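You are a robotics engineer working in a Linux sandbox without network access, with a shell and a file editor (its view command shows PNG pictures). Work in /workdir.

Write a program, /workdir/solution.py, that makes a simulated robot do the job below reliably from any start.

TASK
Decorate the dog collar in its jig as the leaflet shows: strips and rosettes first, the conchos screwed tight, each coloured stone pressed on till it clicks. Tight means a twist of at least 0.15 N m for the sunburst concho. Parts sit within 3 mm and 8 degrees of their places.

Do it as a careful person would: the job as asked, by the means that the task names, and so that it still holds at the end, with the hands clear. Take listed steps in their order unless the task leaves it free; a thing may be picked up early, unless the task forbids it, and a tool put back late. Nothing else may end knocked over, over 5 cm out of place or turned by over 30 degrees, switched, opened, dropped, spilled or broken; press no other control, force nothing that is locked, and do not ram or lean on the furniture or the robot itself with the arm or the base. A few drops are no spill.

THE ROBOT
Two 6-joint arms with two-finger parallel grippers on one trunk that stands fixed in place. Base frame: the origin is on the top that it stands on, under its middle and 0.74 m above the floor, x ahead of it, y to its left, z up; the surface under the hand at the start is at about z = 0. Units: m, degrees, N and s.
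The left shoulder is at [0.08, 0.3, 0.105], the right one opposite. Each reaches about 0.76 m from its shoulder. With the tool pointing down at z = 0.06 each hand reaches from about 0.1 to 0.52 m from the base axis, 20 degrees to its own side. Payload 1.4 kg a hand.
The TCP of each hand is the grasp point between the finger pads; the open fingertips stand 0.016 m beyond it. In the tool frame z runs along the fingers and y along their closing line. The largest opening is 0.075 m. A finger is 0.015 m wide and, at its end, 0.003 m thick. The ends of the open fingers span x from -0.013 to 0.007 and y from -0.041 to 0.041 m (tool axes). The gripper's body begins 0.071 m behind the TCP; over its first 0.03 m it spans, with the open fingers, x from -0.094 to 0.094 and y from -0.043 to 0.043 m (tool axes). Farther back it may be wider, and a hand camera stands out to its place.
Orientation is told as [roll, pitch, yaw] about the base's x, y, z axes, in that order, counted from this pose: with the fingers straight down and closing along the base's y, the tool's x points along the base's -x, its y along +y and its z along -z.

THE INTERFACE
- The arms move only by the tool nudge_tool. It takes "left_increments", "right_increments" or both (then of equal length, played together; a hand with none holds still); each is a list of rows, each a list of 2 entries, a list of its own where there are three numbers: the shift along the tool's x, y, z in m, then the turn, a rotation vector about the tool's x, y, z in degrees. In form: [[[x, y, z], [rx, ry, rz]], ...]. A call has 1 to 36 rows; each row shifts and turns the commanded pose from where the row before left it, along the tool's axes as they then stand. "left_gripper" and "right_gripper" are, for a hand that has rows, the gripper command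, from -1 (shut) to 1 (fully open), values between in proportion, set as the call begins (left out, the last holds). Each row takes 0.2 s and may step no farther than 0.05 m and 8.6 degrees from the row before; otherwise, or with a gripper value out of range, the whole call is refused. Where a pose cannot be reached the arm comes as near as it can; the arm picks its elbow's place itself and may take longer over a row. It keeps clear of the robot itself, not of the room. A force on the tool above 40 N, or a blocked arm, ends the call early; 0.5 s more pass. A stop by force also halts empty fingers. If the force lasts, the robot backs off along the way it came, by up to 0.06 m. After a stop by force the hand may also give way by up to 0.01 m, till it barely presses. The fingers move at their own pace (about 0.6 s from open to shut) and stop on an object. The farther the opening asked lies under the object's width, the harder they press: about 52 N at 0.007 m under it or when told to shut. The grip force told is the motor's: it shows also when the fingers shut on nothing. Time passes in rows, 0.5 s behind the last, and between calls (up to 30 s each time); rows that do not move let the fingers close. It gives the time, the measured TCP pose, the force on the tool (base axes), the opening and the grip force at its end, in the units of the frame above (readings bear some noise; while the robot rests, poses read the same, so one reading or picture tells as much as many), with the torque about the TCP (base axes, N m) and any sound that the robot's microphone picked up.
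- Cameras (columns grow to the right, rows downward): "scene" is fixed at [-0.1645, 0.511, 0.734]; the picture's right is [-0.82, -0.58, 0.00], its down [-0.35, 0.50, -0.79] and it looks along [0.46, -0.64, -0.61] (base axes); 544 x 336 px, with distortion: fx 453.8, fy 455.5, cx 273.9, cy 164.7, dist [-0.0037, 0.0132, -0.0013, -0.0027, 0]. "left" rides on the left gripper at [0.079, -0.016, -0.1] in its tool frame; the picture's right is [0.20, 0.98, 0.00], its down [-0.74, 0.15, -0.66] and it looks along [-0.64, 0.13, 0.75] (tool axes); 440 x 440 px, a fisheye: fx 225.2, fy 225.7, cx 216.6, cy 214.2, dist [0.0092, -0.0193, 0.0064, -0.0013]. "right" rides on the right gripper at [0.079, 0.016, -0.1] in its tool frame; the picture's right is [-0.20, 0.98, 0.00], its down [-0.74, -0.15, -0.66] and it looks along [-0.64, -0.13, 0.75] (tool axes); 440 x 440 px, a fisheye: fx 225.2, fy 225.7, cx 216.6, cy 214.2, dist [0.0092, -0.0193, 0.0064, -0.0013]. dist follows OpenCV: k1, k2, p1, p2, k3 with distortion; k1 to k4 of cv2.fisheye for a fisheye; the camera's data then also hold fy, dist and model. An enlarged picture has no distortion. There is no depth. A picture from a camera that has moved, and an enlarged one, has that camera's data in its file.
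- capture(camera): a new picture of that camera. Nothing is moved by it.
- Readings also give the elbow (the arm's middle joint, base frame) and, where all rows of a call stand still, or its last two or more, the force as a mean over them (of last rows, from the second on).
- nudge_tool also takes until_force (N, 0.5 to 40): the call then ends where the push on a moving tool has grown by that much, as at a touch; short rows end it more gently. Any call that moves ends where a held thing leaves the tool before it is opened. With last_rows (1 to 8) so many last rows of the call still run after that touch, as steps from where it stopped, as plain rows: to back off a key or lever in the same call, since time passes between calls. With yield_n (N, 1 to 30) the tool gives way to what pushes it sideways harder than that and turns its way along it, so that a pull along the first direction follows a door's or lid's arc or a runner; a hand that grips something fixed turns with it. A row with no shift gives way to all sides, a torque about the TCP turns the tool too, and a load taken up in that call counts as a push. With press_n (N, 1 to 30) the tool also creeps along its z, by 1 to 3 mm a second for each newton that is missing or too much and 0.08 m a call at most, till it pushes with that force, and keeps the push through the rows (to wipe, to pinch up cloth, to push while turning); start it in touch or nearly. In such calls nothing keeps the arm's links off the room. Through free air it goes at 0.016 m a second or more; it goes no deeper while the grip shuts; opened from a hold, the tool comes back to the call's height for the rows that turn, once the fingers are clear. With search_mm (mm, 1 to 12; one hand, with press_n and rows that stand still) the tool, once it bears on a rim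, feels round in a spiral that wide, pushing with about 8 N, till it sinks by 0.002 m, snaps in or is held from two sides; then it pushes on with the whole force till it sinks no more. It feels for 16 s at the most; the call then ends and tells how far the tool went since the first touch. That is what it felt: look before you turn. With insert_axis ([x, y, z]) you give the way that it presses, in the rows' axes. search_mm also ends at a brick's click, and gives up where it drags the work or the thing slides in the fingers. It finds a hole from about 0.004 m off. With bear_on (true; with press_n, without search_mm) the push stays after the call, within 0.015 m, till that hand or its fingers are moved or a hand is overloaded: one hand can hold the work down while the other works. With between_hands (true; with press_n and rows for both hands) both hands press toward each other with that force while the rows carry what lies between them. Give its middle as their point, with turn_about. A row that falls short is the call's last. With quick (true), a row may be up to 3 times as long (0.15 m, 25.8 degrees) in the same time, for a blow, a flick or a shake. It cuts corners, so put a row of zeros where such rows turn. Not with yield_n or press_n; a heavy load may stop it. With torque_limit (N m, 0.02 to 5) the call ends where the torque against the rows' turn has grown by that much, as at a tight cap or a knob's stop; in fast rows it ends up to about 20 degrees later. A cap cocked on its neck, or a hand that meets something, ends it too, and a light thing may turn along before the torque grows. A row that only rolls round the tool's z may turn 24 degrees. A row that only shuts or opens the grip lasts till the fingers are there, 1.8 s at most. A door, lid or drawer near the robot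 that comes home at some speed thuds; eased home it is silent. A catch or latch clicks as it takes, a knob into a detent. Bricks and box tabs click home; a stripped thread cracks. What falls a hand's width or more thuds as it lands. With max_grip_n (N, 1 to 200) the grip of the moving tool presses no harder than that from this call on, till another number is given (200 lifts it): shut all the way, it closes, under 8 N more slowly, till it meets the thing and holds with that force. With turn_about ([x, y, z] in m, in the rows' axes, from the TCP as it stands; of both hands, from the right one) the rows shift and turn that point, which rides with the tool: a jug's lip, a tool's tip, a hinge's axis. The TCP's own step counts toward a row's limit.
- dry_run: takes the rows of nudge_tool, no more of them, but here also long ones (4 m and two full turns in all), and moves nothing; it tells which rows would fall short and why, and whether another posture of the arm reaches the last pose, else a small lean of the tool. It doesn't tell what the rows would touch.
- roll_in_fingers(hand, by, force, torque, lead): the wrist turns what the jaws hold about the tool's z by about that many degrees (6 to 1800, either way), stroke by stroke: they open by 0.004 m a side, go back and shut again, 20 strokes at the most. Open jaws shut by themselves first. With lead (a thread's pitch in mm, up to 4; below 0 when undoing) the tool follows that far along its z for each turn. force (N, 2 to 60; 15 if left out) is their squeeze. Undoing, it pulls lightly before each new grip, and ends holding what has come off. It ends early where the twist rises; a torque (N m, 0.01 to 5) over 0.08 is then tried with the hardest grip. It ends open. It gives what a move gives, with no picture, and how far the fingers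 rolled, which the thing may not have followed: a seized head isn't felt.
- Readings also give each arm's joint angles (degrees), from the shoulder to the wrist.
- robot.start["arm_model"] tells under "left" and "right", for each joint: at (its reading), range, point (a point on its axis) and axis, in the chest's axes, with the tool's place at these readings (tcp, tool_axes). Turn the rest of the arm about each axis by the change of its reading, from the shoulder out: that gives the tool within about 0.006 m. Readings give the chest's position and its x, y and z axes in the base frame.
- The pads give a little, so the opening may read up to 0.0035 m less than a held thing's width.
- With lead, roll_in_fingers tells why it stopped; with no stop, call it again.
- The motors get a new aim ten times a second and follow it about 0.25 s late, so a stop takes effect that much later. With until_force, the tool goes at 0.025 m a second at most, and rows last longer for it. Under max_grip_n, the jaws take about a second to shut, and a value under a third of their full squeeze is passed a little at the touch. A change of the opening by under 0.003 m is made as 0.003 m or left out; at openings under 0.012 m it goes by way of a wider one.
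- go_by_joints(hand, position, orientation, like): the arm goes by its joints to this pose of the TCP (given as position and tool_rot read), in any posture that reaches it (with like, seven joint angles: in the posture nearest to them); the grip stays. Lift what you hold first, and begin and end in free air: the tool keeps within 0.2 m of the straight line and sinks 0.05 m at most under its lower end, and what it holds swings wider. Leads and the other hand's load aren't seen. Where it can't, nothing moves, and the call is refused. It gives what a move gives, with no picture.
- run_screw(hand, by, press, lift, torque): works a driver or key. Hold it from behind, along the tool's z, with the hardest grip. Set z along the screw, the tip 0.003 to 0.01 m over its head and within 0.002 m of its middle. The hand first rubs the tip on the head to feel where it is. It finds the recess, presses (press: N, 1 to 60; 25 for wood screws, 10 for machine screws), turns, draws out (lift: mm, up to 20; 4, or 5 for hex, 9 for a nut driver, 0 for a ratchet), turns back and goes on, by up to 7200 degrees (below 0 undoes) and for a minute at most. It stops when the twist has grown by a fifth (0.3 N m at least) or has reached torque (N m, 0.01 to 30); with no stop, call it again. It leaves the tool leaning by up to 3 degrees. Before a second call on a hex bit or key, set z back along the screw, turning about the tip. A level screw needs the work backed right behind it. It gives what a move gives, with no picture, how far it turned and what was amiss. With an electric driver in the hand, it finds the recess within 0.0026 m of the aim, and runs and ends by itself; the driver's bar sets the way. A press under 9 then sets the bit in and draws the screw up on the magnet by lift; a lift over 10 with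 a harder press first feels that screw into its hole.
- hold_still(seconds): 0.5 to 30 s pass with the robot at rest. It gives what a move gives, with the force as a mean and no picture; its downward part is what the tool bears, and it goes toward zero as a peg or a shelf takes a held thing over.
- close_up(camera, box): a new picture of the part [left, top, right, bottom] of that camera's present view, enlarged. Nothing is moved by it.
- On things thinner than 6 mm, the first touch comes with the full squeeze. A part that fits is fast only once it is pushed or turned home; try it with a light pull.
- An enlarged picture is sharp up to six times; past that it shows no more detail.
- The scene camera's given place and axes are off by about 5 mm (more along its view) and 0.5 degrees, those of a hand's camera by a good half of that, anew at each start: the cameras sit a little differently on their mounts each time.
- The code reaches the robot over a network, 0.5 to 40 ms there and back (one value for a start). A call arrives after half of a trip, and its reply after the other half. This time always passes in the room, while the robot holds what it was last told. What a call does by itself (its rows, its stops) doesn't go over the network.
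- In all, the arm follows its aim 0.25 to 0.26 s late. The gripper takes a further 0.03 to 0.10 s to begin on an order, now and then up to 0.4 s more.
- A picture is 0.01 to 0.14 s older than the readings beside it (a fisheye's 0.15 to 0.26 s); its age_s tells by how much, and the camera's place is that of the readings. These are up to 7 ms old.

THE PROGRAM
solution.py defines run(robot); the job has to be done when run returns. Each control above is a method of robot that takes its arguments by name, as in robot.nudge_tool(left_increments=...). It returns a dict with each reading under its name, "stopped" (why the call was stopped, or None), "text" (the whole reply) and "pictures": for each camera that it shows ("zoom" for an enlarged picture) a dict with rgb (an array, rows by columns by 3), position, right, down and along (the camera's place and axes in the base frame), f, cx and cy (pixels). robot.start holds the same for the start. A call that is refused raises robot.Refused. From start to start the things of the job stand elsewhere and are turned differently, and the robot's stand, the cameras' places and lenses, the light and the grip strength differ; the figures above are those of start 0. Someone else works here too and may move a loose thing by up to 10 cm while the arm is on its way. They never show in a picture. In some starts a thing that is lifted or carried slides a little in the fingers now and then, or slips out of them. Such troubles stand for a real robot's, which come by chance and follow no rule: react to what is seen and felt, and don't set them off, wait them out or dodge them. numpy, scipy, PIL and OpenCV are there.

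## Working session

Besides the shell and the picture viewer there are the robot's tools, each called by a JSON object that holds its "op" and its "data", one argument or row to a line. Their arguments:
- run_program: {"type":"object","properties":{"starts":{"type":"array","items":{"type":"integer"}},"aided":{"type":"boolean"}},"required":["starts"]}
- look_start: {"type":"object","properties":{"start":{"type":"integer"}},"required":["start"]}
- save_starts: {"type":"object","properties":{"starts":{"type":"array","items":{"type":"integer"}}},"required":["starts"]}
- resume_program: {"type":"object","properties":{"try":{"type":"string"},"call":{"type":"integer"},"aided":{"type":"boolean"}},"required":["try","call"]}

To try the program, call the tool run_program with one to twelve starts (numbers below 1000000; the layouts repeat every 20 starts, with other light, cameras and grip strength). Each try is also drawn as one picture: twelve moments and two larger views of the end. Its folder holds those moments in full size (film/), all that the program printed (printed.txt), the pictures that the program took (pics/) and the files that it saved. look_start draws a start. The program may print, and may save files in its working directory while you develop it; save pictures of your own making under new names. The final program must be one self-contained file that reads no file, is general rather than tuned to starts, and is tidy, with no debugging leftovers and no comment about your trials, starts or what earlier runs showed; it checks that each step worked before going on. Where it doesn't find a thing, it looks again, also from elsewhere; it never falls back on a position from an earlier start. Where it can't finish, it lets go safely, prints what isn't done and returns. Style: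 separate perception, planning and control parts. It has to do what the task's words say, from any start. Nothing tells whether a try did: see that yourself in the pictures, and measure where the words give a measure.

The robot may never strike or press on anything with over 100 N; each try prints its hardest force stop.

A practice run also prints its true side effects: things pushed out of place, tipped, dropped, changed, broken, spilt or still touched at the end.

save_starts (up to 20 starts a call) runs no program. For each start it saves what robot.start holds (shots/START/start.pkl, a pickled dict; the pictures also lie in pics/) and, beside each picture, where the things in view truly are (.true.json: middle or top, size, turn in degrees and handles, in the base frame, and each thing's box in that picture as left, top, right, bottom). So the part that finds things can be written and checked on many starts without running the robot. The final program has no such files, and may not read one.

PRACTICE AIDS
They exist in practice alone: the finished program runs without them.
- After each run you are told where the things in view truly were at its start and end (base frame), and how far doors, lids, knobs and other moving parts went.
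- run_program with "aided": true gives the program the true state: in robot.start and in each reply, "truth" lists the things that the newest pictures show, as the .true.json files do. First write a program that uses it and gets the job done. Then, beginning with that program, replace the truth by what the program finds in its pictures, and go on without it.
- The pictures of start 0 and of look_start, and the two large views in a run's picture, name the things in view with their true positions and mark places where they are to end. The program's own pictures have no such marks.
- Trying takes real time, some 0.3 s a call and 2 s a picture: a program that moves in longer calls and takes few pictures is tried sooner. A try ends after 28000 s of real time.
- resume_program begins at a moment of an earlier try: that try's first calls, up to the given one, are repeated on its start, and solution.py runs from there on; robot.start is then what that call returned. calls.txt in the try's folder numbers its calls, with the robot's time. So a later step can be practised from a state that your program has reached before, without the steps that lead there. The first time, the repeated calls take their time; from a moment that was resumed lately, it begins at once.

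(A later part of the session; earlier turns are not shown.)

```bash
cd /workdir; cat src/f_hand.py src/g_job.py
```

```text
# ======================================================================================
# Control
# ======================================================================================

class Trouble(Exception):
    """A step didn't go as planned; it may be tried again."""


class Hopeless(Exception):
    """The job can't be carried on."""


class Hand:
    """One arm with its gripper and camera. Tool poses are true ones, in the bench frame.

    held is the part in the fingers, with its pose in the tool's frame.
    """

    # The angle by which friction holds each joint off its aim, and each joint's stiffness.
    SLACK = np.array([0.3, 0.8, 0.5, 0.62, 0.58, 0.42]) * DEG
    STIFFNESS = np.array([80.0, 80.0, 80.0, 10.0, 10.0, 10.0])
    MOST_ROWS = 36

    def __init__(self, robot, name, bench):
        self.robot, self.name = robot, name
        self.chain = Chain(robot.start, name)
        self.heard, self.held = "", None
        self.read(robot.start)
        self.aim, self.bias = self.joints, np.zeros(6)
        self.commanded = self.chain.forward(self.aim)
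        self.lens = Picture(robot.start["pictures"][name])
        mount = inverse(self.chain.forward(self.joints)) @ self.lens.stated_pose
        self.model = ArmModel(self.chain, inverse(bench), mount)

    # ---- readings

    def read(self, reply):
        told = Rotation.from_euler("xyz", reply[self.name + "_tool_rot"], degrees=True)
        rounded = np.array(reply[self.name + "_joint angles"])[Chain.JOINTS] * DEG
        exact = self.chain.backward(
            pose(reply[self.name + "_position"], told.as_matrix() @ TOOL_DOWN), rounded)
        self.joints = rounded if exact is None else exact
        self.opening = reply[self.name + "_opening"]
        self.heard += str(reply.get("heard") or "")
        self.reply = reply

    @property
    def tool(self):
        return self.model.tool(self.joints)

    def joints_for(self, tool, near=None):
        joints = self.model.joints_for(tool, self.joints if near is None else near)
        if joints is None or self.chain.margin(joints) < 0:
            raise Trouble(f"the {self.name} hand can't reach a pose")
        return joints

    @property
    def twist(self):
        """The torque about the vertical that resists a clockwise turn."""
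        return self.reply[self.name + "_ft_torque"][2]

    @property
    def clicked(self):
        """Whether a stone was heard to snap home, and not to pop off again."""
        return self.heard.rfind("snap") > self.heard.rfind("pop")

    @property
    def carried(self):
        return Part(self.held.shape, self.tool @ self.held.frame, self.held.misses)

    def has(self, shape):
        return -5 * MM < self.opening - 2 * shape.RADIUS < 2 * MM

    # ---- moves

    def jump(self, tool):
        """Goes to a nearby pose by the robot's own path, which fixes anew what the arm aims at."""
        aim = self.joints_for(tool)
        goal = self.chain.forward(aim)
        turn = Rotation.from_matrix(goal[:3, :3] @ TOOL_DOWN).as_euler("xyz", degrees=True)
        self.read(self.robot.go_by_joints(hand=self.name, position=goal[:3, 3].tolist(),
                                          orientation=turn.tolist()))
        self.aim, self.commanded = aim, goal

    def play(self, postures, **options):
        """Aims the joints at these postures in turn, 0.2 s each."""
        for first in range(0, len(postures), self.MOST_ROWS):
            chunk = postures[first:first + self.MOST_ROWS]
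            rows, commanded = [], self.commanded
            for joints in chunk:
                # The robot rounds the rows; each makes up for what the one before has lost.
                step = inverse(commanded) @ self.chain.forward(joints)
                shift, turn = step[:3, 3].round(4), (rotation_vector(step[:3, :3]) / DEG).round(2)
                commanded = commanded @ pose(shift, rotation(turn * DEG))
                rows.append([shift.tolist(), turn.tolist()])
            self.read(self.robot.nudge_tool(**{self.name + "_increments": rows}, **options))
            self.aim, self.commanded = chunk[-1], commanded
            if self.reply["stopped"]:
                self.aim, self.commanded = self.joints, self.chain.forward(self.joints)
                raise Trouble(f"the {self.name} hand was stopped: {self.reply['stopped']}")

    def travel(self, *tools, stride=0.03):
        """Goes through these poses; tells whether it got to the last."""
        postures = [self.aim]
        for tool in tools:
            postures += self.chain.ramp(postures[-1], self.model.joints_for(tool), stride)
        self.play(postures[1:] + [postures[-1]])
        return np.linalg.norm(difference(tools[-1], self.tool)[:3]) < 0.02

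    def rise(self, height):
        """Goes straight up, slowly, as far as the joints allow."""
        postures, start = [self.aim], self.model.tool(self.aim)
        for rise in np.arange(3 * MM, height + 1 * MM, 3 * MM):
            joints = self.model.joints_for(shifted(start, rise * UP), postures[-1])
            if joints is not None and self.chain.margin(joints) > 0:
                postures.append(joints)
        self.play(postures + [postures[-1]])

    def quiver(self, joints, strengths):
        """Swings of all joints across their slack that leave the tool's place nearly still."""
        swings = np.array(list(product((1, -1), repeat=6))[:32]) * self.SLACK
        shifts = swings @ self.model.jacobian(joints)[:3].T
        swing = swings[np.linalg.norm(shifts * [1, 1, 2], axis=1).argmin()]
        return np.outer(strengths * (-1) ** (np.arange(len(strengths)) // 2), swing)

    def shake_along(self, postures, swings=12):
        """Follows the postures with a quiver that ebbs at the last, so that friction can't hold."""
        strengths = np.r_[np.full(len(postures), 1.7), np.repeat(np.linspace(1.7, 0.6, swings), 2), 0, 0]
        postures = np.vstack([postures, np.tile(postures[-1], (2 * swings + 2, 1))])
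        self.play(postures + self.quiver(postures[-1], strengths))

    def settle(self, tool, tolerance=0.8 * MM, tries=2):
        """Brings the tool to a nearby pose in free air, as exactly as the joints allow."""
        goal = self.joints_for(tool)
        for _ in range(tries):
            self.shake_along(self.chain.ramp(self.aim, goal + self.bias, 5 * MM, 4 * DEG))
            self.bias = np.clip(self.bias + 0.4 * (goal - self.joints), -0.5 * DEG, 0.5 * DEG)
            error = np.linalg.norm(difference(tool, self.tool)[:3])
            if error < tolerance:
                break
            if error > 4 * MM:
                self.jump(tool)

    def glide(self, tool):
        """Creeps over to the pose, then up or down to it; a thing that is met can guide the hand."""
        level = shifted(tool, (self.model.tool(self.aim - self.bias) - tool)[2, 3] * UP)
        postures = [self.aim]
        for goal in (level, level, level, tool):
            postures += self.chain.ramp(postures[-1], self.joints_for(goal) + self.bias, 0.6 * MM, 1 * DEG)
        self.shake_along(postures[1:])

    def lower(self, tool):
        """Glides down to the pose or onto what is in the way; gives how far above it that ends."""
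        def short():
            return self.tool[2, 3] - tool[2, 3]

        self.glide(tool)
        if abs(short()) > 1.1 * MM:
            self.glide(shifted(tool, -np.clip(short(), -1.3 * MM, 2 * MM) * UP))
        if short() > 1.5 * MM:
            self.glide(shifted(tool, (short() - 1.5 * MM) * UP))
        return short()

    def follow(self, tools):
        """Passes through closely spaced poses, each joint leading by its slack."""
        postures = [self.joints]
        for tool in tools:
            postures.append(self.joints_for(tool, postures[-1]))
        postures = np.array(postures[1:])
        lead = 0.8 * self.SLACK * np.clip(np.gradient(postures, axis=0) / (0.1 * DEG), -1, 1)
        self.play([*(postures + lead)[1:], postures[-1] + lead[-1]])

    def press(self, forces, done):
        """Pushes down with each of these forces in turn till done() holds, and eases off."""
        rest, last = self.aim, 0.0
        per_newton = -self.model.jacobian(self.joints)[2] / self.STIFFNESS
        for force in forces:
            if not done():
                self.shake_along(rest + np.outer(np.linspace(last, force, 8), per_newton), 4)
                last = force
        self.play(np.linspace(self.aim, self.joints + 2 * per_newton, 5)[1:])

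    def set_opening(self, opening, **options):
        command = float(np.clip(2 * opening / Gripper.FULL_OPENING - 1, -1, 1))
        self.play([self.aim] * 5, **{self.name + "_gripper": command}, **options)

    def shut(self, force):
        self.set_opening(0.0, max_grip_n=force)
        self.play([self.aim] * 4)

    # ---- pictures

    def blockers(self):
        frame = inverse(self.model.mount)
        return [(solid, frame) for solid in Gripper.fingers(self.opening) + [Gripper.BODY]]

    def zoom(self, camera, point, radius):
        """An enlarged picture of a ball about the point, for the camera at that pose."""
        local = apply(inverse(camera), point)
        size = float(self.lens.size.min())
        half = np.clip(self.lens.focal[0] * radius / np.linalg.norm(local), size / 12, size / 4)
        middle = np.clip(self.lens.project(local), half, size - half)
        box = np.r_[middle - half, middle + half].tolist()
        return Picture(self.robot.close_up(camera=self.name, box=box)["pictures"]["zoom"])

    def look(self, landmarks, close_up=None):
        """Takes a wide picture, maybe an enlarged one too, and finds where the camera is."""
        tool, blockers = self.tool, self.blockers()
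        camera = tool @ self.model.mount
        pictures = [Picture(self.robot.capture(camera=self.name)["pictures"][self.name])]
        if close_up:
            pictures.append(self.zoom(camera, *close_up))
        if self.held:
            blockers.append((self.held.shape.solid, inverse(self.model.mount) @ self.held.frame))
        look = Look(pictures, camera, blockers)
        look.fit = locate_camera(look, tool[:3, 3], self.model.uncertainty(self.joints), landmarks)
        if look.fit:
            self.model.learn(self.joints, look.camera, look.fit.information)
        return look

    def enlarge(self, look, point, radius):
        return Look([look.pictures[0], self.zoom(look.camera, point, radius)], look.camera,
                    look.blockers)

    def finger_pictures(self):
        return [self.zoom(self.model.mount, np.array([0, side * self.opening / 2, 3 * MM]), 0.026)
                for side in (-1, 1)]


class Job:
    """Does the leaflet's steps in their order, one hand at a time."""

    PASSES, STROKES = 14, 30
    SQUEEZE = {"strip": 15, "rosette": 15, "concho": 25, "stone": 200}
    # Where, in millimetres along the tool's x and y, a hole tries for its pin in turn.
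    DIPS = ((0, 0), (0, 0), (0.9, 0), (-0.9, 0), (0, 0.8), (0, -0.8), (1.7, 0), (-1.7, 0))
    # The twist, as it reads with the wrist's friction, that tells of a concho's bearing on
    # its rosette, and the twist that it is tightened to.
    SNUG, TIGHT = 0.13, 0.33

    def __init__(self, robot):
        self.robot = robot
        bench = self.find_bench()
        self.hands = [Hand(robot, name, bench) for name in HANDS]
        self.scene = Scene(nearest_x=0.112 - bench[0, 3])
        self.planner = Planner(self.scene, self.hands)
        self.rounds, self.doubted, self.abandoned = 0, None, []

    @property
    def hand(self):
        return self.planner.working

    def find_bench(self):
        for attempt in range(4):
            reply = self.robot.capture(camera="scene") if attempt else self.robot.start
            picture = Picture(reply["pictures"]["scene"])
            bench, score = find_bench(Look([picture], picture.stated_pose))
            if score > 0.25:
                return bench
        raise Hopeless("the jig isn't in view")

    # ---- moving and looking

    def go(self, hand, tool):
        """Takes the hand to the pose, after the other one has made way."""
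        if self.hand is not hand:
            self.go(self.hand, self.planner.parking(self.hand))
        self.planner.working = hand
        route = self.planner.route(hand, tool)
        if route is None or not hand.travel(*route):
            self.planner.balked.append((hand, tool))
            raise Trouble(f"the {hand.name} hand didn't get to its goal")

    def look(self, close_up=None):
        return self.hand.look(self.scene.landmarks, close_up)

    def take_in(self, look, sure=None):
        self.scene.update(look, partial(self.hand.enlarge, look), sure)

    def survey(self):
        """Shows each hand's camera the bench and its own fingers, and finds the parts."""
        views = list(self.planner.views(0))
        for hand in self.hands:
            with suppress(Trouble, self.robot.Refused):
                hand.jump(shifted(hand.tool, [-0.03, 0, 0]))
            fingers = []
            for view in [view for owner, view in views if owner is hand]:
                with suppress(Trouble):
                    self.go(hand, view)
                look = self.look()
                if len(fingers) < 3:
                    fingers.append(hand.finger_pictures())
                if look.fit:
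                    self.take_in(look)
            mount = fit_mount(fingers, hand.opening, hand.model.mount)
            if mount is not None:
                hand.model.mount = mount
            self.look()

    def search(self, seat):
        """Looks over the table till a part for the seat is found; gives a grasp at it."""
        for _ in range(3):
            self.rounds += 1
            views = list(self.planner.views(self.rounds))
            while views:
                hand, view = views.pop(int(np.argmin([np.linalg.norm(
                    view[:2, 3] - self.hand.tool[:2, 3]) + (hand is not self.hand) for hand, view in views])))
                self.go(hand, view)
                self.take_in(self.look())
                grasp = self.planner.grasp(seat)
                if grasp:
                    return grasp
        raise Hopeless(f"no {seat.shape.colour} {seat.shape.name} was found within reach")

    # ---- taking a part and putting it down

    def approach(self, seat):
        """Brings a hand over a part for the seat that it sees there; gives the grasp."""
        seen = None
        for tries in range(8):
            inertia = 3.0 * (tries - 1) if seen else 0.0
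            grasp = self.planner.grasp(seat, inertia) or self.search(seat)
            if grasp.part is seen and self.planner.is_over(grasp, 35 * DEG):
                return grasp
            self.go(grasp.hand, shifted(grasp.tool, 0.025 * UP))
            self.hand.set_opening(grasp.opening)
            look = self.look(grasp.part.close_up)
            seen = grasp.part if self.scene.refresh(look, grasp.part) else None
            self.take_in(look, seen)
        raise Trouble(f"no {seat.shape.name} stayed in sight")

    def take(self, grasp):
        """Shuts the fingers on the part, which they hover over."""
        hand, part = grasp.hand, grasp.part
        part.misses.append((hand, grasp.tool))
        if abs(hand.opening - grasp.opening) > 2 * MM:
            hand.set_opening(grasp.opening)
        tips = apply(grasp.tool, Gripper.skin(grasp.opening))[:, 2].min()
        hand.settle(shifted(grasp.tool, (min(part.solid.top - tips, 14 * MM) + 3 * MM) * UP))
        before = part.frame
        if not self.scene.refresh(self.look(part.close_up), part):
            raise Trouble(f"the {part.shape.name} is no longer under the hand")
        moved = part.middle - Part(part.shape, before).middle
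        tipped = angle_between(part.frame[:3, 2], before[:3, 2])
        if np.linalg.norm(moved) > 4 * MM or tipped > (12 if part.tilt < 60 * DEG else 20) * DEG:
            raise Trouble(f"the {part.shape.name} doesn't lie as it seemed to")
        tool = grasp.tool if part.shape.name == "strip" else shifted(before @ inverse(grasp.grip), moved)
        short = hand.lower(shifted(tool, -0.3 * MM * UP))
        if short > part.shape.WAIST + 1 * MM:
            raise Trouble(f"the fingers didn't get down beside the {part.shape.name}")
        hand.shut(self.SQUEEZE[part.shape.name])
        if not hand.has(part.shape):
            raise Trouble(f"the fingers missed the {part.shape.name}")
        part.misses.pop()
        self.scene.loose.remove(part)
        # The pads draw the part in a little; fingers that stayed short stand on its floor.
        drawn = shifted(part.frame, max(1 * MM, short - 1 * MM) * UP)
        hand.held = between_pads(Part(part.shape, inverse(hand.tool) @ drawn, part.misses))

    def check_held(self, look):
        """Finds the part in the fingers anew, as it may have slid."""
        hand = self.hand
        held = hand.has(hand.held.shape) and find_held(
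            Look(look.pictures, hand.model.mount, hand.blockers(), UP @ hand.tool[:3, :3]), hand.held)
        if not held:
            raise Trouble(f"the {hand.held.shape.name} isn't in the fingers as it was")
        hand.held.frame = held.frame

    def let_go(self, shape):
        """Opens the fingers a little wider than the part, and lifts them clear of it."""
        self.hand.held = None
        self.hand.set_opening(max(2 * shape.RADIUS + Planner.SPARE, self.hand.opening))
        self.hand.rise(0.027)

    def release(self):
        """Leaves the held part where it is, and looks at how it lies."""
        part = self.hand.carried
        self.scene.loose.append(part)
        self.let_go(part.shape)
        look = self.look(part.close_up)
        self.take_in(look, part if self.scene.refresh(look, part) else None)

    def put_down(self, seat):
        """Sets the held part on a free place from which it can be taken for the seat."""
        hand = self.hand
        tool = self.planner.resting_place(hand, seat)
        if tool is None:
            raise Trouble(f"there is no free place for the {hand.held.shape.name}")
        floor = (Part(hand.held.shape, tool @ hand.held.frame)).solid.corners[:, 2].min()
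        self.go(hand, shifted(tool, 0.015 * UP))
        look = self.look(hand.carried.close_up)
        with suppress(Trouble):
            self.check_held(look)
        lowest = Part(hand.held.shape, tool @ hand.held.frame).solid.corners[:, 2].min()
        hand.lower(shifted(tool, (floor - lowest - 0.3 * MM) * UP))
        self.release()

    # ---- setting a part on its seat

    def sight(self, seat):
        """Finds the collar and the held part anew; gives the look and the part's place on it."""
        part = self.hand.carried
        look = self.look((part.middle - 5 * MM * UP, max(part.shape.SPAN + 8 * MM, 0.033)))
        self.check_held(look)
        self.scene.find_collar(look, seat.y)
        return look, apply(inverse(self.scene.collar_pose), self.hand.carried.frame[:3, 3])

    def held_yaw(self, seat):
        """The yaw of the held part on the seat: a strip's is that of the pins."""
        yaw = yaw_of(inverse(self.scene.seated(seat).frame) @ self.hand.carried.frame)
        return yaw - wrapped(yaw, np.pi) if seat.shape.name == "strip" else yaw

    def holding(self, seat, height):
        return self.planner.holding(self.hand.held.frame, seat, self.held_yaw(seat), height)

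    def thread(self, seat, yaw):
        """Lowers the held part onto the seat's pin."""
        hand = self.hand
        self.go(hand, self.planner.holding(hand.held.frame, seat, yaw, seat.entry + 0.015))
        look, _ = self.sight(seat)
        if seat.base and not self.scene.find_on(look, seat.base):
            self.doubted = seat.base
            raise Trouble(f"{seat.base} isn't seen in its place")
        other = self.scene.find_on(look, seat) if seat.shape.name in ("concho", "stone") else None
        if other:
            self.scene.note(other)
            raise Trouble(f"a {seat.shape.name} is on the pin already")
        depth = seat.threaded + (-1.2 if seat.base else 0.3) * MM
        for aside in self.DIPS:
            hand.settle(self.holding(seat, seat.entry + 2.5 * MM))
            self.sight(seat)
            hand.glide(self.holding(seat, depth) @ pose(np.r_[aside, 0] * MM))
            _, place = self.sight(seat)
            if np.hypot(place[0], place[1] - seat.y) < 2 * MM and place[2] < (seat.threaded + seat.entry) / 2:
                return
            hand.glide(shifted(hand.tool, (seat.entry + 2.5 * MM - place[2]) * UP))
        raise Trouble(f"the {seat.shape.name} didn't find its pin")

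    def snap(self, seat):
        """Presses the held stone home, harder and harder till it clicks."""
        hand = self.hand
        hand.glide(self.holding(seat, seat.height))
        hand.press((15, 22, 30), lambda: hand.clicked)

    def stroke(self, seat, height, snug):
        """Turns the held concho clockwise as far as the wrist goes; gives the twist reached.

        The nearer its height is to the seat's, the more often the twist is read.
        """
        hand, grip = self.hand, self.hand.held.frame
        sweep = self.planner.sweep(hand, grip, seat)
        if sweep is None:
            return 0.0
        middle = (sweep[0] + sweep[1]) / 2
        yaw, twist, firm = middle + wrapped(self.held_yaw(seat) - middle), 0.0, False
        stride = (120 if height > seat.height + 0.9 * MM else 15) * DEG
        while yaw > sweep[1] + 1 * DEG and twist < self.TIGHT:
            if snug and not firm:
                hand.shut(200)
                firm = True
            step = min(yaw - sweep[1], 4 * DEG if snug else stride)
            turns = np.linspace(yaw, yaw - step, max(4, int(step / (5 * DEG)) + 2))
            hand.follow([self.planner.holding(grip, seat, turn, height - 0.7 * MM) for turn in turns])
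            yaw, twist = yaw - step, hand.twist
            snug = twist > self.SNUG
        hand.play([hand.joints] * 2)
        return twist

    def regrip(self, seat, yaw):
        """Lets go of the concho on its post and takes it again at that yaw; gives its height."""
        hand, grip = self.hand, self.planner.usual_grip(seat.shape)
        hand.held = None
        hand.set_opening(2 * seat.shape.RADIUS + 10 * MM)
        start = self.planner.holding(grip, seat, yaw, seat.height)
        back = wrapped(tool_yaw(hand.tool) - tool_yaw(start) + 2.5) - 2.5
        clear = hand.tool[2, 3] - start[2, 3] + seat.height + 1.5 * MM
        hand.follow([self.planner.holding(grip, seat, yaw + turn, clear)
                     for turn in np.linspace(back, 0, int(abs(back) / (7 * DEG)) + 3)])
        part = self.inspect(seat)
        if part is None:
            raise Trouble("the concho isn't seen on its post")
        height = apply(inverse(self.scene.collar_pose), part.frame[:3, 3])[2]
        hand.settle(self.planner.holding(grip, seat, yaw, height), tries=1)
        hand.shut(self.SQUEEZE["concho"])
        if not hand.has(seat.shape):
            raise Trouble("the fingers missed the concho on its post")
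        hand.held = Part(seat.shape, grip)
        return height

    def screw(self, seat):
        """Screws the held concho down, stroke by stroke; tells whether it came tight."""
        sweep = self.planner.sweep(self.hand, self.planner.usual_grip(seat.shape), seat)
        height = apply(inverse(self.scene.collar_pose), self.hand.carried.frame[:3, 3])[2]
        height, twist = min(height, seat.height + 2 * MM), 0.0
        for _ in range(self.STROKES if sweep else 0):
            twist = self.stroke(seat, height, twist > self.SNUG)
            if twist >= self.TIGHT:
                return True
            height = self.regrip(seat, sweep[0])
        return False

    def inspect(self, seat):
        """Looks at the seat; gives the part that is on its pin, or None."""
        look = self.look((self.scene.seated(seat).middle, max(seat.shape.SPAN + 10 * MM, 0.033)))
        self.scene.find_collar(look, seat.y)
        return self.scene.find_on(look, seat)

    def fasten(self, seat):
        """Takes the part that is held on its pin home, lets go, and checks that it sits."""
        hand, name, misses = self.hand, seat.shape.name, self.hand.held.misses
        tight = name != "concho"
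        with suppress(Trouble, self.robot.Refused):
            if name == "concho":
                tight = self.screw(seat)
            elif name == "stone":
                self.snap(seat)
        self.let_go(seat.shape)
        part = self.inspect(seat)
        low = part and (inverse(self.scene.seated(seat).frame) @ part.frame)[2, 3] < 1.5 * MM
        if not (hand.clicked if name == "stone" else tight and low):
            self.scene.note(Part(seat.shape, (part or self.scene.seated(seat)).frame, misses))
            raise Trouble(f"the {name} doesn't sit yet")
        self.scene.filled.append(seat)
        hand.heard = ""

    # ---- the whole

    def work_on(self, seat):
        """Takes a part for the seat and either fastens it there or sets it down more handily."""
        grasp = self.approach(seat)
        hand, part = grasp.hand, grasp.part
        self.take(grasp)
        suits = seat.takes(part.shape)
        if not (suits and seat.base and self.scene.is_on(part, seat)):
            hand.rise(0.021)
            hand.heard = ""
            yaw = self.planner.seating(hand, seat) if suits else None
            if yaw is None:
                return self.put_down(seat)
            self.thread(seat, yaw)
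            handicaps = {other: self.planner.handicap(other, seat) for other in self.hands}
            if handicaps[hand] > min(handicaps.values()) + 6:
                return self.release()
        return self.fasten(seat)

    def recover(self, seat):
        """Frees the hand after a trouble, and looks at what has become of things."""
        hand = self.hand
        hand.play([hand.aim] * 5)
        if hand.held and not hand.has(hand.held.shape):
            hand.held = None
        if not hand.held:
            hand.set_opening(max(hand.opening + 5 * MM, 0.02))
        if hand.tool[2, 3] < Planner.CRUISE:
            hand.rise(0.027)
        clear = self.planner.reachable(hand, shifted(hand.tool, 5 * MM * UP))
        with suppress(Trouble, self.robot.Refused):
            hand.jump(hand.tool if clear is None else clear)
        if hand.held:
            self.put_down(seat)
        else:
            self.take_in(self.look())
        if self.doubted:
            self.verify(self.doubted)

    def verify(self, seat):
        """Looks at a filled seat with empty fingers, and reopens it if its part is gone."""
        above = self.planner.holding(np.eye(4), seat, 0.0, 0.06)[:3, 3]
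        for aside in (0.0, 0.015, -0.015):
            view = self.planner.reachable(self.hand, pose(above + [0.02, aside, 0], self.hand.tool[:3, :3]))
            if view is not None:
                self.go(self.hand, view)
                if self.inspect(seat):
                    self.doubted = None
                    return
        self.doubted = None
        self.scene.filled.remove(seat)

    def abandon(self, seat):
        """Leaves a stone's seat as it is, as no later step needs it."""
        if seat.shape.name != "stone":
            raise Hopeless(f"{seat} couldn't be fitted")
        self.scene.loose = [part for part in self.scene.loose if not self.scene.is_on(part, seat)]
        self.scene.filled.append(seat)
        self.abandoned.append(seat)

    def work(self):
        """Fills the seats in their order, with a limited number of passes for each."""
        passes, troubled = dict.fromkeys(self.scene.seats, 0), False
        self.survey()
        while self.scene.open_seats:
            seat = self.scene.open_seats[0]
            passes[seat] += 1
            if passes[seat] > self.PASSES:
                self.abandon(seat)
                continue
            try:
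                if troubled:
                    self.recover(seat)
                troubled = False
                self.work_on(self.scene.open_seats[0])
            except (Trouble, self.robot.Refused) as trouble:
                print(f"{seat}: {trouble}; trying again")
                troubled = True

    def wind_up(self):
        """Sets down what is still held, and takes the hand clear of the bench."""
        for seat in (self.scene.open_seats + self.abandoned)[:1]:
            with suppress(Trouble, self.robot.Refused):
                self.recover(seat)
        with suppress(Trouble, self.robot.Refused):
            self.go(self.hand, self.planner.parking(self.hand))


def run(robot):
    job = None
    try:
        job = Job(robot)
        job.work()
    except Hopeless as reason:
        print(f"Giving up: {reason}.")
    if job:
        job.wind_up()
    undone = job.abandoned + job.scene.open_seats if job else leaflet_steps()
    print("Not done: " + "; ".join(map(str, undone)) if undone else "The collar is decorated.")
```

```bash
cd /workdir/dev; cat common.py sub.py trace.py v1.py p1.py p2.py k9.py; ls ../runs | tail -30
```

```text
import sys,pickle,time,glob
exec(''.join(open(f).read() for f in sorted(glob.glob('/workdir/src/[a-z]_*.py'))))
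from scipy.optimize import least_squares
np.set_printoptions(suppress=True,linewidth=200,precision=2)
U=np.array([MM]*3+[DEG]*3)
def mkpic(d):
    p=Picture.__new__(Picture); p.__dict__.update(d); p.rgb=np.asarray(p.rgb,np.float32); return p
def mklook(k):
    return Look([mkpic(d) for d in k['look']['pictures']],k['look']['camera'],[(s,inverse(k['mount'])) for s in Gripper.fingers(k['opening'])+[Gripper.BODY]])
def notes(pattern,name='look'):
    out=[]
    for d in sorted(glob.glob('/workdir/runs/'+pattern)):
        try: log=pickle.load(open(d+'/log.pkl','rb'))
        except FileNotFoundError: continue
        for n,k,r in log:
            if n=='note' and k==name: r['dir']=d.split('/')[-1]; out.append(r)
    return out
def show(look,i,edges=None,crop=None,size=None,gamma=0.8,label=None):
    p=look.pictures[i]; im=(255*(np.clip(p.rgb[:,:,::-1],0,255)/255)**gamma).astype(np.uint8); o=np.zeros(2)
    if crop is not None:
        c=p.project(look.local(crop[0])); r=crop[1]*p.focal[0]/np.linalg.norm(crop[0]-look.eye); o=np.round(c-r); n=int(2*r)
        im=cv2.warpAffine(im,np.array([[1,0,-o[0]],[0,1,-o[1]]]),(n,n))
    s=(size or im.shape[1])/im.shape[1]; im=cv2.resize(im,None,fx=s,fy=s,interpolation=cv2.INTER_CUBIC if s>1 else cv2.INTER_AREA)
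    if size: im=cv2.resize(im,(size,size))
    if edges is not None:
        e=edges[~look.hidden(edges.points)]
        for u in p.project(look.local(e.points)):
            u=(u-o+.5)*s-.5
            if abs(u).max()<3000: cv2.circle(im,tuple(np.round(u*8).astype(int)),6,(0,255,0),-1,cv2.LINE_AA,3)
    if label: cv2.putText(im,label,(2,12),0,0.4,(0,255,255),1)
    return im
def sheet(ims,cols,name='/workdir/pics/m1.png'):
    ims=list(ims); ims+=[np.zeros_like(ims[0])]*(-len(ims)%cols)
    cv2.imwrite(name,np.vstack([np.hstack(ims[i:i+cols]) for i in range(0,len(ims),cols)]))
def measure_idx(look,edges,reach,pivot):
    """dev version: returns index, pulls, offsets, steepness"""
    idx=np.arange(len(edges)); keep=~look.hidden(edges.points,0.7*MM); out=[]
    for picture in sorted(look.pictures,key=lambda p:-p.focal[0]):
        shown=keep&picture.shows(picture.project(look.local(edges.points))); keep&=~shown
        if not shown.any(): continue
        r=Look([picture],look.camera).measure(edges[shown],reach,pivot); out.append(np.c_[r,idx[shown]])
    return np.vstack(out) if out else np.zeros((0,10))
def bundle(items,make,v0,sd,reaches,names=None):
    """items: dict(look, frame, cov, pivot); make(v,item)->shape with edges(eye); frames get refined"""
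    v=np.array(v0,float); sd=np.array(sd,float)
    for it in items: it['tw']=np.zeros(6)
    for reach in reaches:
        H=np.diag(sd**-2.); g=-(v-v0)/sd**2; keep=[]; allr=[]; cache={}
        def shapes(it):
            key=it.get('key')
            if key not in cache: cache[key]=[make(v,it)]+[make(v+1e-3*np.eye(len(v))[j],it) for j in range(len(v))]
            return cache[key]
        for it in items:
            l=it['look']; F=motion(it['tw'],it['pivot'])@it['frame']; eye=apply(inverse(F),l.eye); S=shapes(it); e=S[0].edges(eye); ew=e.moved(F)
            r=measure_idx(l,ew,reach*MM,it['pivot']); it['n']=len(r); r=r[r[:,7]>2.5]; i=r[:,9].astype(int); D=[]
            for s in S[1:]:
                e2=s.edges(eye); D.append((((e2.points-e.points)@F[:3,:3].T)[i]*r[:,:3]).sum(1)/1e-3 if len(e2)==len(e) else np.zeros(len(i)))
            A=r[:,:6]; B=np.clip(np.array(D).T,-40,40); y=r[:,6]; nz=np.maximum(0.5,r[:,8]/4); Pi=np.linalg.inv(it['cov']); st=np.zeros(6)
            for soft in (3,2,1,1):
                w=np.minimum(1,r[:,7]/6)/nz**2/(1+((y-A@st)/(soft*nz))**2); Haa=A.T@(A*w[:,None])+Pi; ga=A.T@(w*y)-Pi@it['tw']; st=np.linalg.solve(Haa,ga)
            Hab=A.T@(B*w[:,None]); X=np.linalg.solve(Haa,Hab); H+=B.T@(B*w[:,None])-Hab.T@X; g+=B.T@(w*y)-Hab.T@st; keep.append((st,X)); allr.append(y-A@st)
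            it['support']=(abs(y-A@st)<0.8).sum()/max(it['n'],1); it['res']=(i,y-A@st,e)
        dv=np.linalg.solve(H,g); v+=dv
        for it,(st,X) in zip(items,keep): it['tw']=it['tw']+st-X@dv
    for it in items: it['fitted']=motion(it['tw'],it['pivot'])@it['frame']
    print('median res',np.median(abs(np.concatenate(allr))).round(3),'support',np.array([it['support'] for it in items]))
    print(' '.join('%s=%.2f(%.2f)'%t for t in zip(names or range(len(v)),v,np.sqrt(np.diag(np.linalg.inv(H))))))
    make(v,items[0]); return v
def stream(run):
    out=[]
    with open(glob.glob('/workdir/runs/%s/looks.pkl'%run)[0],'rb') as f:
        while True:
            try: out.append(pickle.load(f))
            except Exception: break
    return out
def SH(name,colour): return {'strip':Strip,'concho':Concho,'rosette':Rosette,'stone':Stone}[name](colour)
def pics_of(k): return [mkpic(dict(d,rgb=cv2.imdecode(d['rgb'],1))) for d in k['pics']]
def blockers_of(k): return [(s,inverse(k['mount'])) for s in Gripper.fingers(k['opening'])+[Gripper.BODY]]
def look_of(k,held=True):
    b=blockers_of(k)
    if held and k['held']: b.append((SH(*k['held'][:2]).solid,inverse(k['mount'])@k['held'][2]))
    return Look(pics_of(k),k['camera'],b)
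def hand_look(k): return Look(pics_of(k),k['mount'],blockers_of(k))
def show2(look,i,edges,pivot,crop,size,reach=0.2*MM,label=None):
    """edges that match in green, the others in red"""
    p=look.pictures[i]; im=show(look,i,None,crop,size,0.6,label)
    c=p.project(look.local(crop[0])); r=crop[1]*p.focal[0]/np.linalg.norm(crop[0]-look.eye); o=np.round(c-r); s=size/int(2*r)
    m=measure_idx(look,edges,reach,pivot)
    for row in m:
        u=(p.project(look.local(edges.points[int(row[9])]))-o+.5)*s-.5; ok=abs(row[6])<0.9 and row[7]>3
        if abs(u).max()<3000: cv2.circle(im,tuple(np.round(u*8).astype(int)),9,(0,255,0) if ok else (0,0,255),-1,cv2.LINE_AA,3)
    return im
ORG={0:(.19,-.10),1:(.24,.05),2:(.24,-.05),3:(.19,-.15),4:(.24,-.05),5:(.19,-.20),6:(.24,.05),7:(.19,0),8:(.19,-.10),9:(.24,-.15),10:(.19,-.10),11:(.19,0),12:(.24,0),13:(.19,0),14:(.24,-.05),15:(.24,.05),16:(.24,-.15),17:(.24,.05),18:(.24,0),19:(.24,-.15)}
def origin(run): return np.r_[ORG[int(run.split('start')[-1])%20],0]
def runs(p): return [d.split('/')[-1] for d in sorted(glob.glob('/workdir/runs/'+p))]
def sub(path,old,new,count=1):
    path='/workdir/src/'+{'a':'a_base','b':'b_shapes','c':'c_picture','d':'d_parts','e':'e_plan','f':'f_hand','g':'g_job'}[path]+'.py' if len(path)==1 else path
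    s=open(path).read(); assert old in s,(path,old[:70]); open(path,'w').write(s.replace(old,new,count))
def between(path,start,end,new):
    path='/workdir/src/'+{'a':'a_base','b':'b_shapes','c':'c_picture','d':'d_parts','e':'e_plan','f':'f_hand','g':'g_job'}[path]+'.py' if len(path)==1 else path
    s=open(path).read(); a=s.index(start); b=s.index(end,a) if end else len(s); open(path,'w').write(s[:a]+new+s[b:])

# ---- dev trace
import pickle as _pickle, time as _time, traceback as _tb
np.set_printoptions(suppress=True,linewidth=220,precision=1,floatmode='fixed')
_U=np.array([MM]*3+[DEG]*3); _LOG=open('verbose.txt','w'); _PK=open('looks.pkl','wb'); _S={'n':0,'t':0,'truth':None,'job':None}
_TIMES={}; _T0=_time.time(); Job.PASSES=9
def say(*a): _LOG.write(' '.join(map(str,(_S['n'],)+a))+'\n'); _LOG.flush()
class _Rec:
    def __init__(s,robot): s.robot=robot; s.Refused=robot.Refused; s.start=robot.start
    def __getattr__(s,n):
        def f(**k):
            t0=_time.time(); r=getattr(s.robot,n)(**k); _S['n']+=1; c=_TIMES.setdefault(n,[0,0,0]); c[0]+=1; c[1]+=_time.time()-t0; c[2]+=r.get('time',_S['t'])-_S['t']; _S['t']=r.get('time',_S['t'])
            if r.get('truth') is not None: _S['truth']=r['truth']
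            if r.get('heard'): say('HEARD',r['heard'])
            if r.get('stopped'): say('STOPPED',r['stopped'],r['text'][:300])
            return r
        return f
def _wrap(owner,name,after):
    old=getattr(owner,name)
    def new(*a,**k):
        t=_time.time(); r=old(*a,**k); _S['dt']=_time.time()-t; after(r,*a,**k); return r
    setattr(owner,name,new)
def _d(T): return '%s %s'%(T[:3,3]/MM,np.round(Rotation.from_matrix(T[:3,:3]@TOOL_DOWN).as_euler('ZYX',degrees=True)).astype(int))
def _p(p): return p and '%s %s %s t%.0f'%(p.shape.colour,p.shape.name,p.frame[:3,3]/MM,p.tilt/DEG)
def _save(tag,h,l):
    pics=[dict(p.__dict__,rgb=cv2.imencode('.jpg',p.rgb.astype(np.uint8),[1,96])[1]) for p in l.pictures]; sc=_S['job'].scene
    _pickle.dump(dict(n=_S['n'],tag=tag,h=h.name,q=h.joints,pics=pics,camera=l.camera,mount=h.model.mount,opening=h.opening,held=h.held and (h.held.shape.name,h.held.shape.colour,h.held.frame),truth=_S['truth'],collar=sc.collar_pose,filled=len(sc.filled)),_PK); _PK.flush()
_look=Hand.look
def _look2(h,*a):
    P=h.tool; l=_look(h,*a); say('  look',h.name[0],'FAIL' if not l.fit else '%s %.2f'%(difference(h.tool,P)/_U,l.fit.support)); _save('look',h,l); return l
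Hand.look=_look2
_wrap(Hand,'enlarge',lambda l,h,*a:_save('enlarge',h,l))
def _state(tag): return lambda r,h,T,*a,**k: say(' ',tag,difference(h.tool,T)/_U,'F',np.array(h.reply[h.name+'_force']),'q',np.round((h.joints-h.aim)/DEG*100).astype(int).tolist(),np.round(h.bias/DEG*100).astype(int).tolist())
for _n in('settle','glide'): _wrap(Hand,_n,_state(_n))
_wrap(Hand,'travel',lambda r,h,*T,**k: say('  travel',h.name[0],len(T),_d(T[-1]),'err',difference(h.tool,T[-1])[:3]/MM))
_wrap(Hand,'jump',lambda r,h,T: say('  JUMP',h.name[0],difference(h.tool,T)[:3]/MM))
_wrap(Hand,'shut',lambda r,h,f: say('  shut',f,h.opening,h.reply[h.name+'_gripper_force']))
_wrap(Planner,'grasp',lambda g,P,seat,*a: say('GRASP',seat.shape.name,seat.y,g and (g.hand.name,_p(g.part),_d(g.tool),round(g.opening,4),round(float(P.last_cost),1)),'%.1fs'%_S['dt']))
_wrap(Planner,'resting_place',lambda T,P,h,seat: say('REST',T is not None and _d(T),P.last_cost,'%.1fs'%_S['dt']))
_wrap(Scene,'discover',lambda p,s,l,kind,place,yaw: say('  discover',kind,place[:2]/MM,_p(p),'%.2f'%identify.fit.score))
_wrap(Scene,'refresh',lambda ok,s,l,p: say('  refresh',ok,_p(p)))
_wrap(Scene,'find_collar',lambda sup,s,l,y: say('  collar',twist_of(s.collar_pose,np.array([0,y,Collar.TOP]))/_U,'%.2f'%sup))
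_wrap(Scene,'find_on',lambda p,s,l,seat: say('  on',seat.shape.name,p and twist_of(inverse(s.seated(seat).frame)@p.frame,np.zeros(3))/_U,'%.2f'%s.find_on_fit.support))
_wrap(Job,'check_held',lambda r,j,l: say('  held',*[x/_U if isinstance(x,np.ndarray) else round(x,2) if isinstance(x,float) else x for x in find_held.info],j.hand.held.frame[:3,3]/MM))
_wrap(Job,'sight',lambda r,j,seat: say('  PART at',(r[1]-[0,seat.y,0])/MM,'tilt %.1f'%(j.hand.carried.tilt/DEG)))
_wrap(Job,'survey',lambda r,j: say('SURVEY',len(j.scene.loose),'mount %.2f'%fit_mount.fit.support))
_wrap(Job,'fasten',lambda r,j,seat: say('DONE',seat,'t=%.0f real=%.0f'%(_S['t'],_time.time()-_T0)))
_TW=[]
_wrap(Hand,'follow',lambda r,h,T: _TW.append(round(100*h.twist)))
def _stroke(r,j,seat,height,snug): say('  stroke h=%.1f'%(height/MM),_TW,j.hand.opening); _TW.clear()
_wrap(Job,'stroke',_stroke)
_init=Job.__init__
def _init2(j,robot): _S['job']=j; _init(j,robot)
Job.__init__=_init2
def print(*a,_p=print):
    say('PRINT',*a)
    if 'trying again' not in str(a[0]): _p(*[str(x)[:400] for x in a])
_Trouble=Trouble.__init__
def _tr(s,*a): _Trouble(s,*a); say('TROUBLE',*a)
Trouble.__init__=_tr
_run=run
def run(robot):
    t=_time.time()
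    try: _run(_Rec(robot))
    except Exception: print('CRASH',_tb.format_exc()[-250:]); say(_tb.format_exc())
    say('TIMES',{k:np.round(v).astype(int).tolist() for k,v in _TIMES.items()},'cpu',round(_time.process_time()))
    print('calls',_S['n'],'sim',_S['t'],'real %.0f'%(_time.time()-t))
from common import *
# usage: v1.py RUN n1 n2 ... : the enlarged (or wide, with a 'w' suffix) pictures
A=stream(sys.argv[1]); ims=[]
for a in sys.argv[2:]:
    w=a.endswith('w'); n=int(a.rstrip('w')); k=min(A,key=lambda k:abs(k['n']-n)); l=look_of(k)
    ims.append(show(l,0 if w else -1,size=400,gamma=0.6,label='%d'%k['n']))
sheet(ims,min(3,len(ims)))
exec(open('/workdir/dev/common.py').read())
L=pickle.load(open('/workdir/dev/layouts.pkl','rb')); SH={'stone':Stone,'concho':Concho,'rosette':Rosette,'strip':Strip}
class R: pass
def setup(n):
    org,parts=L[n]; r=R(); r.start=pickle.load(open(f'/workdir/shots/{n}/start.pkl','rb'))
    hands=[Hand(r,h,pose(org)) for h in HANDS]; S=Scene(0); S.loose=[Part(SH[a](b),F) for a,b,F in parts]; P=Planner(S,hands)
    for h in hands: h.joints=h.model.joints_for(P.reachable(h,P.parking(h)))
    return P,S,hands
def desc(T): 
    e=Rotation.from_matrix(T[:3,:3]@TOOL_DOWN).as_euler('ZYX',degrees=True); return '%d/%d/%d'%tuple(np.round(e))
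if __name__=='__main__':
  for n in map(int,sys.argv[1:]):
    P,S,hands=setup(n); line=[]; T0=time.time(); relays=0
    for seat in leaflet_steps():
        for k in range(5):
            t=time.time(); g=P.grasp(seat); t=time.time()-t
            if not g: line.append(f'NO {seat}'); break
            h=g.hand; c=P.last_cost; S.loose.remove(g.part); h.held=between_pads(Part(g.part.shape,g.grip)); park=h.joints
            rt=P.route(h,shifted(g.tool,0.025*UP)); h.joints=h.model.joints_for(shifted(g.tool,0.01*UP))
            y=P.seating(h,seat) if g.part.shape.colour==seat.shape.colour or g.part.tilt<1.7 else None
            s=f'{seat.shape.name[:3]}{seat.y*1000:+.0f} {h.name[0]} ({g.part.middle[0]*1000:.0f},{g.part.middle[1]*1000:.0f},t{g.part.tilt/DEG:.0f}) {desc(g.tool)} c{c:.1f} t{t:.1f}'
            if y is not None:
                T=P.holding(h.held.frame,seat,y,seat.entry+0.015); r2=P.route(h,T)
                sw=P.sweep(h,P.usual_grip(seat.shape),seat) if seat.shape.name=='concho' else None
                if c>4 or not rt or not r2 or (sw and sw[0]-sw[1]<2.8) or t>3: line.append(s+f' ->{desc(T)} r{rt and len(rt)},{r2 and len(r2)}'+(f' sw{(sw[0]-sw[1])/DEG:.0f}' if sw else ''))
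                S.filled.append(seat); h.held=None; h.joints=park; break
            t=time.time(); T=P.resting_place(h,seat); t=time.time()-t; relays+=1
            if T is None: line.append(s+' NOPLACE'); break
            p=Part(h.held.shape,T@h.held.frame)
            if not(c<14.5 and g.part.tilt<0.2 and P.last_cost<3 and t<3): line.append(s+f' down ({p.middle[0]*1000:.0f},{p.middle[1]*1000:.0f},t{p.tilt/DEG:.0f}) {desc(T)} c{P.last_cost:.1f} t{t:.1f}')
            low=p.solid.corners[:,2].min(); ax=p.frame[:3,2]
            goal=UP if p.tilt<55*DEG else unit(ax*[1,1,0]) if p.tilt<103*DEG else -UP
            p=Part(p.shape,motion(np.r_[0,0,0,rotation_vector(turn_onto(ax,goal))],p.middle)@p.frame); p.frame[2,3]+=low-p.solid.corners[:,2].min()
            S.loose.append(p); h.held=None; h.joints=park
    print(n,L[n][0][:2],f'relays {relays} {time.time()-T0:.0f}s',*line,sep='\n   ' if 0 else ' | ')
from p1 import *
P,S,hands=setup(int(sys.argv[1])); seats=S.seats; S.filled=seats[:5]+[s for s in seats[5:8] if s.y>float(sys.argv[2])+1e-4]; S.loose=[]
seat=[s for s in seats[5:8] if abs(s.y-float(sys.argv[2]))<1e-4][0]
for h in hands:
    g=P.usual_grip(seat.shape); level=P.holding(g,seat,0,seat.height); solids=P.solids_near(level[:3,3]); print(h.name,P.span(h,level[:3,3]),P.sweep(h,g,seat) and np.array(P.sweep(h,g,seat))/DEG,P.handicap(h,seat))
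    for ty in range(-180,180,15):
        T=P.holding(g,seat,ty*DEG-tool_yaw(level),seat.height+MM); q=h.model.joints_for(T)
        if q is None or h.chain.margin(q)<0: continue
        print(ty,(q/DEG).round().astype(int),'m %.0f crowd %.1f reach %.1f touch %.1f'%(h.chain.margin(q)/DEG,P.crowding(h,q),P.reach_cost(h,T,0.01),P.touch_cost(T,(0.032,),solids)))
from common import *
import re,os
os.environ['OMP_NUM_THREADS']='1'; cv2.setNumThreads(1)
part=int(sys.argv[1]); out=[]
for run in runs('024_*')[part::2]+runs('023_*')[part::2]:
    A=stream(run); o=origin(run); by={k['n']:k for k in A if len(k['pics'])>1}; done=[]
    for line in open('/workdir/runs/%s/verbose.txt'%run):
        m=re.match(r'(\d+)\s+discover (concho|stone) \[([^\]]*)\] (.*) ([\d.]+)$',line)
        if not m or int(m[1]) not in by: continue
        if not ('None' in m[4] or 'concho' in m[4]): continue
        k=by[int(m[1])]; place=np.r_[np.array(re.findall(r'-?\d+\.\d',m[3]),float)*MM,0.012]
        if sum(np.linalg.norm(place-d)<0.01 for d in done)>=2: continue
        done.append(place)
        l=look_of(k); p=identify(l,'concho',place,0); f=identify.fit
        if p: p=Scene(0).rest(l,p)
        t=min((t for t in k['truth'] if 'centre' in t),key=lambda t:np.linalg.norm(np.array(t['centre'])-o-place)); c=np.array(t['centre'])-o
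        real='concho' in t['name'] and np.linalg.norm(c-place)<0.02
        print('REAL' if real else 'none',run,m[1],m[2],(place[:2]/MM).round(),t['name'] if np.linalg.norm(c-place)<0.03 else '-',t.get('tilt'),'old',m[5],'new %.2f %.2f'%(f.score,f.support),p and (((p.middle-c*real)/MM).round(1),round(p.tilt/DEG)),flush=True)
023_start68
023_start72
023_start74
023_start79
023_start80
024_start100
024_start84
024_start85
024_start86
024_start87
024_start88
024_start90
024_start91
024_start94
024_start96
024_start97
024_start98
025_start7
026_start101
026_start102
026_start103
026_start105
026_start106
026_start107
026_start108
026_start109
026_start86
026_start87
026_start94
026_start96
```

```bash
cd /workdir/dev; cp -r ../src old/src_026; grep -v -E "settle|glide|collar" ../runs/026_start86/verbose.txt | sed -n 30,110p | cut -c1-170; python3 v1.py 026_start86 105w 109w 112w 117w 123w 109
```

```text
38   discover stone [183.0 161.9] silver concho [190.9 174.6   0.0] t0 0.74
39   travel l 3 [130.0  55.0 150.0] [ 0 -3  0] err [ 1.6 -5.8 -5.4]
40   look l [-1.3 -4.0  0.3 -0.1 -0.5 -0.2] 0.91
43   travel l 3 [130.0 165.0 150.0] [ 0 -3  0] err [-0.7 -1.0 -2.9]
44   look l [ 1.8  0.8  1.5 -0.3  0.1  0.1] 1.00
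47   travel l 3 [130.0 275.0 150.0] [ 0 -3  0] err [ 0.2  0.3 -3.1]
48   look l [ 0.7 -0.0  0.9 -0.0 -0.1 -0.0] 1.00
49   travel l 3 [ 35.0 240.0 150.0] [ 0 -3  0] err [2.1 1.3 0.1]
50   look l [-0.3  1.9 -0.4 -0.2 -0.0 -0.0] 0.88
51   travel l 3 [ 35.0  80.0 150.0] [ 0 -3  0] err [-1.6  1.0  0.6]
52   look l [-0.1 -0.8 -1.0  0.3  0.0  0.2] 0.90
53   look l [ 1.5 -0.4 -1.8 -0.3  0.5  0.4] 0.91
53 SURVEY 14 mount 0.71
53 GRASP strip 0.128 ('left', 'black strip [135.5 160.4  16.0] t0', '[135.5 160.4  32.0] [-86   0   0]', 0.0357, 1.2) 0.1s
54   travel l 3 [135.5 160.4  57.0] [-86   0   0] err [ 0.5 -1.0  6.1]
57   look l [-0.6 -1.7  0.8  0.3 -0.5 -0.3] 0.91
57   discover strip [135.5 160.4] black strip [135.5 157.8  16.0] t0 0.87
57   refresh True black strip [135.5 157.8  16.0] t0
57 GRASP strip 0.128 ('left', 'black strip [135.5 157.8  16.0] t0', '[135.5 157.8  32.0] [-86   0   0]', 0.0357, 0.5) 0.1s
61   look l [ 0.0  0.6 -0.3  0.1 -0.0  0.1] 0.90
61   refresh True black strip [135.5 157.5  16.0] t0
65   shut 15 0.0259 9.6
67   travel l 3 [ -0.0 127.7  51.8] [-90   0   0] err [1.7 0.6 2.4]
69   look l [-0.0  0.9 -0.2  0.2  0.2  0.1] 0.87
69   held firm 0.93 [ 0.2 -0.1 -0.0  0.2  0.4 -0.1] [ 0.5 -0.1 14.6]
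69   PART at [ 1.6  2.1 39.6] tilt 0.5
73   look l [ 0.1 -0.2  0.2 -0.1  0.1  0.0] 0.88
73   held firm 0.5 [-0.5 -0.0  1.8  2.2  3.5 -0.6] slid 0.88 [ 1.7  0.0  2.8 -0.3  0.0  0.0] [ 2.2 -0.0 17.4]
73   PART at [ 0.6  0.7 21.4] tilt 0.6
77   look l [-0.5 -0.2 -0.0  0.0 -0.0 -0.2] 0.88
77   held firm 0.86 [-0.2 -0.0  0.3  0.1 -0.5 -0.0] [ 2.0 -0.0 17.7]
77   PART at [-0.0 -0.3 14.5] tilt 0.6
81   look l [ 0.3 -0.4 -0.5 -0.1 -0.1  0.1] 0.84
81   on strip [-0.0 -0.2 -1.2 -0.3 -0.5 -0.2] 0.90
81 DONE the black strip +128 mm from the middle t=132 real=284
81 GRASP strip -0.128 ('right', 'black strip [ 117.6 -119.7    8.0] t0', '[ 117.6 -119.7   24.5] [81  0  0]', 0.0357, 3.0) 0.2s
82   travel l 3 [  4.0 296.0 140.0] [0 0 0] err [-0.7 -0.1 -1.6]
83   travel r 3 [ 117.6 -119.7   49.5] [81  0  0] err [ 1.7 -0.8  6.4]
86   look r [ 1.3 -3.7 -0.0 -0.8  0.3 -0.3] 0.93
86   refresh True black strip [ 117.3 -120.1    8.0] t0
86 GRASP strip -0.128 ('right', 'black strip [ 117.3 -120.1    8.0] t0', '[ 117.3 -120.1   24.5] [81  0  0]', 0.0357, 1.9) 0.3s
90   look r [ 0.1  0.9 -0.5  0.0 -0.0  0.2] 0.90
90   refresh True black strip [ 117.4 -120.3    8.0] t0
95   shut 15 0.0255 15.8
97 STOPPED stopped in row 8 (right hand): the held thing left the tool; the commanded pose is now the measured one time: 180.5
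left_position: [0.2454, 0.3489, 0.1399]
left_tool_rot: [0.9, -0.2, 0.2]
left_force: [-0.3, 0.6, -0.2]
left_ft_torque: [0.01, -0.02, -0.02]
left_opening: 0.0307
left_gripper_force: 0.0
left_joint angles: [-11.5, -8.4, 0.0, 109.0, 79.1, 90.9, -11.3]
left_elbow: [0.042, 0.2959, 0.366]
right
97 TROUBLE the right hand was stopped: stopped in row 8 (right hand): the held thing left the tool; the commanded pose is now the measured one
97 PRINT the black strip -128 mm from the middle: the right hand was stopped: stopped in row 8 (right hand): the held thing left the tool; the commanded pose is now the m
101   JUMP r [-0.4 -1.0 -2.9]
102   look r [-1.4  1.1 -1.3  0.0 -0.2  0.2] 0.79
102 GRASP strip -0.128 None 0.0s
103   travel r 3 [  10.0 -195.0  150.0] [ 0 -3  0] err [-0.4  2.0 -3.9]
104   look r [-0.6  1.6  1.7  0.1  0.2  0.2] 0.90
105   discover strip [  45.6 -109.3] None 0.39
105 GRASP strip -0.128 None 0.0s
106   travel r 3 [ 105.0 -230.0  150.0] [ 0 -3  0] err [-0.5  0.6  0.5]
107   look r [-0.3 -0.5  0.8  0.2 -0.4 -0.0] 0.86
108   refresh True silver concho [  54.6 -141.5    5.7] t25
109   discover strip [  46.6 -118.1] None 0.25
109 GRASP strip -0.128 None 0.0s
110   travel r 3 [ 105.0 -120.0  150.0] [ 0 -3  0] err [-0.3  0.3  1.8]
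111   look r [ 0.4 -1.6 -0.9 -0.2  0.2 -0.3] 0.86
112   discover strip [  46.8 -110.7] None 0.14
113   discover stone [166.4  75.1] None 0.44
113 GRASP strip -0.128 None 0.0s
114   travel r 3 [   4.0 -370.0  140.0] [0 0 0] err [1.7 0.4 0.4]
115   travel l 3 [105.0 -10.0 150.0] [ 0 -5 -2] err [-3.3  0.6  0.7]
116   look l [1.2 1.5 0.3 0.1 0.1 0.1] 0.82
117   discover strip [  46.9 -110.6] None 0.26
118   discover stone [ 138.7 -213.3] None 0.29
119   discover stone [136.5 191.4] None 0.26
120   discover stone [140.0 131.7] None 0.24
120 GRASP strip -0.128 None 0.0s
```

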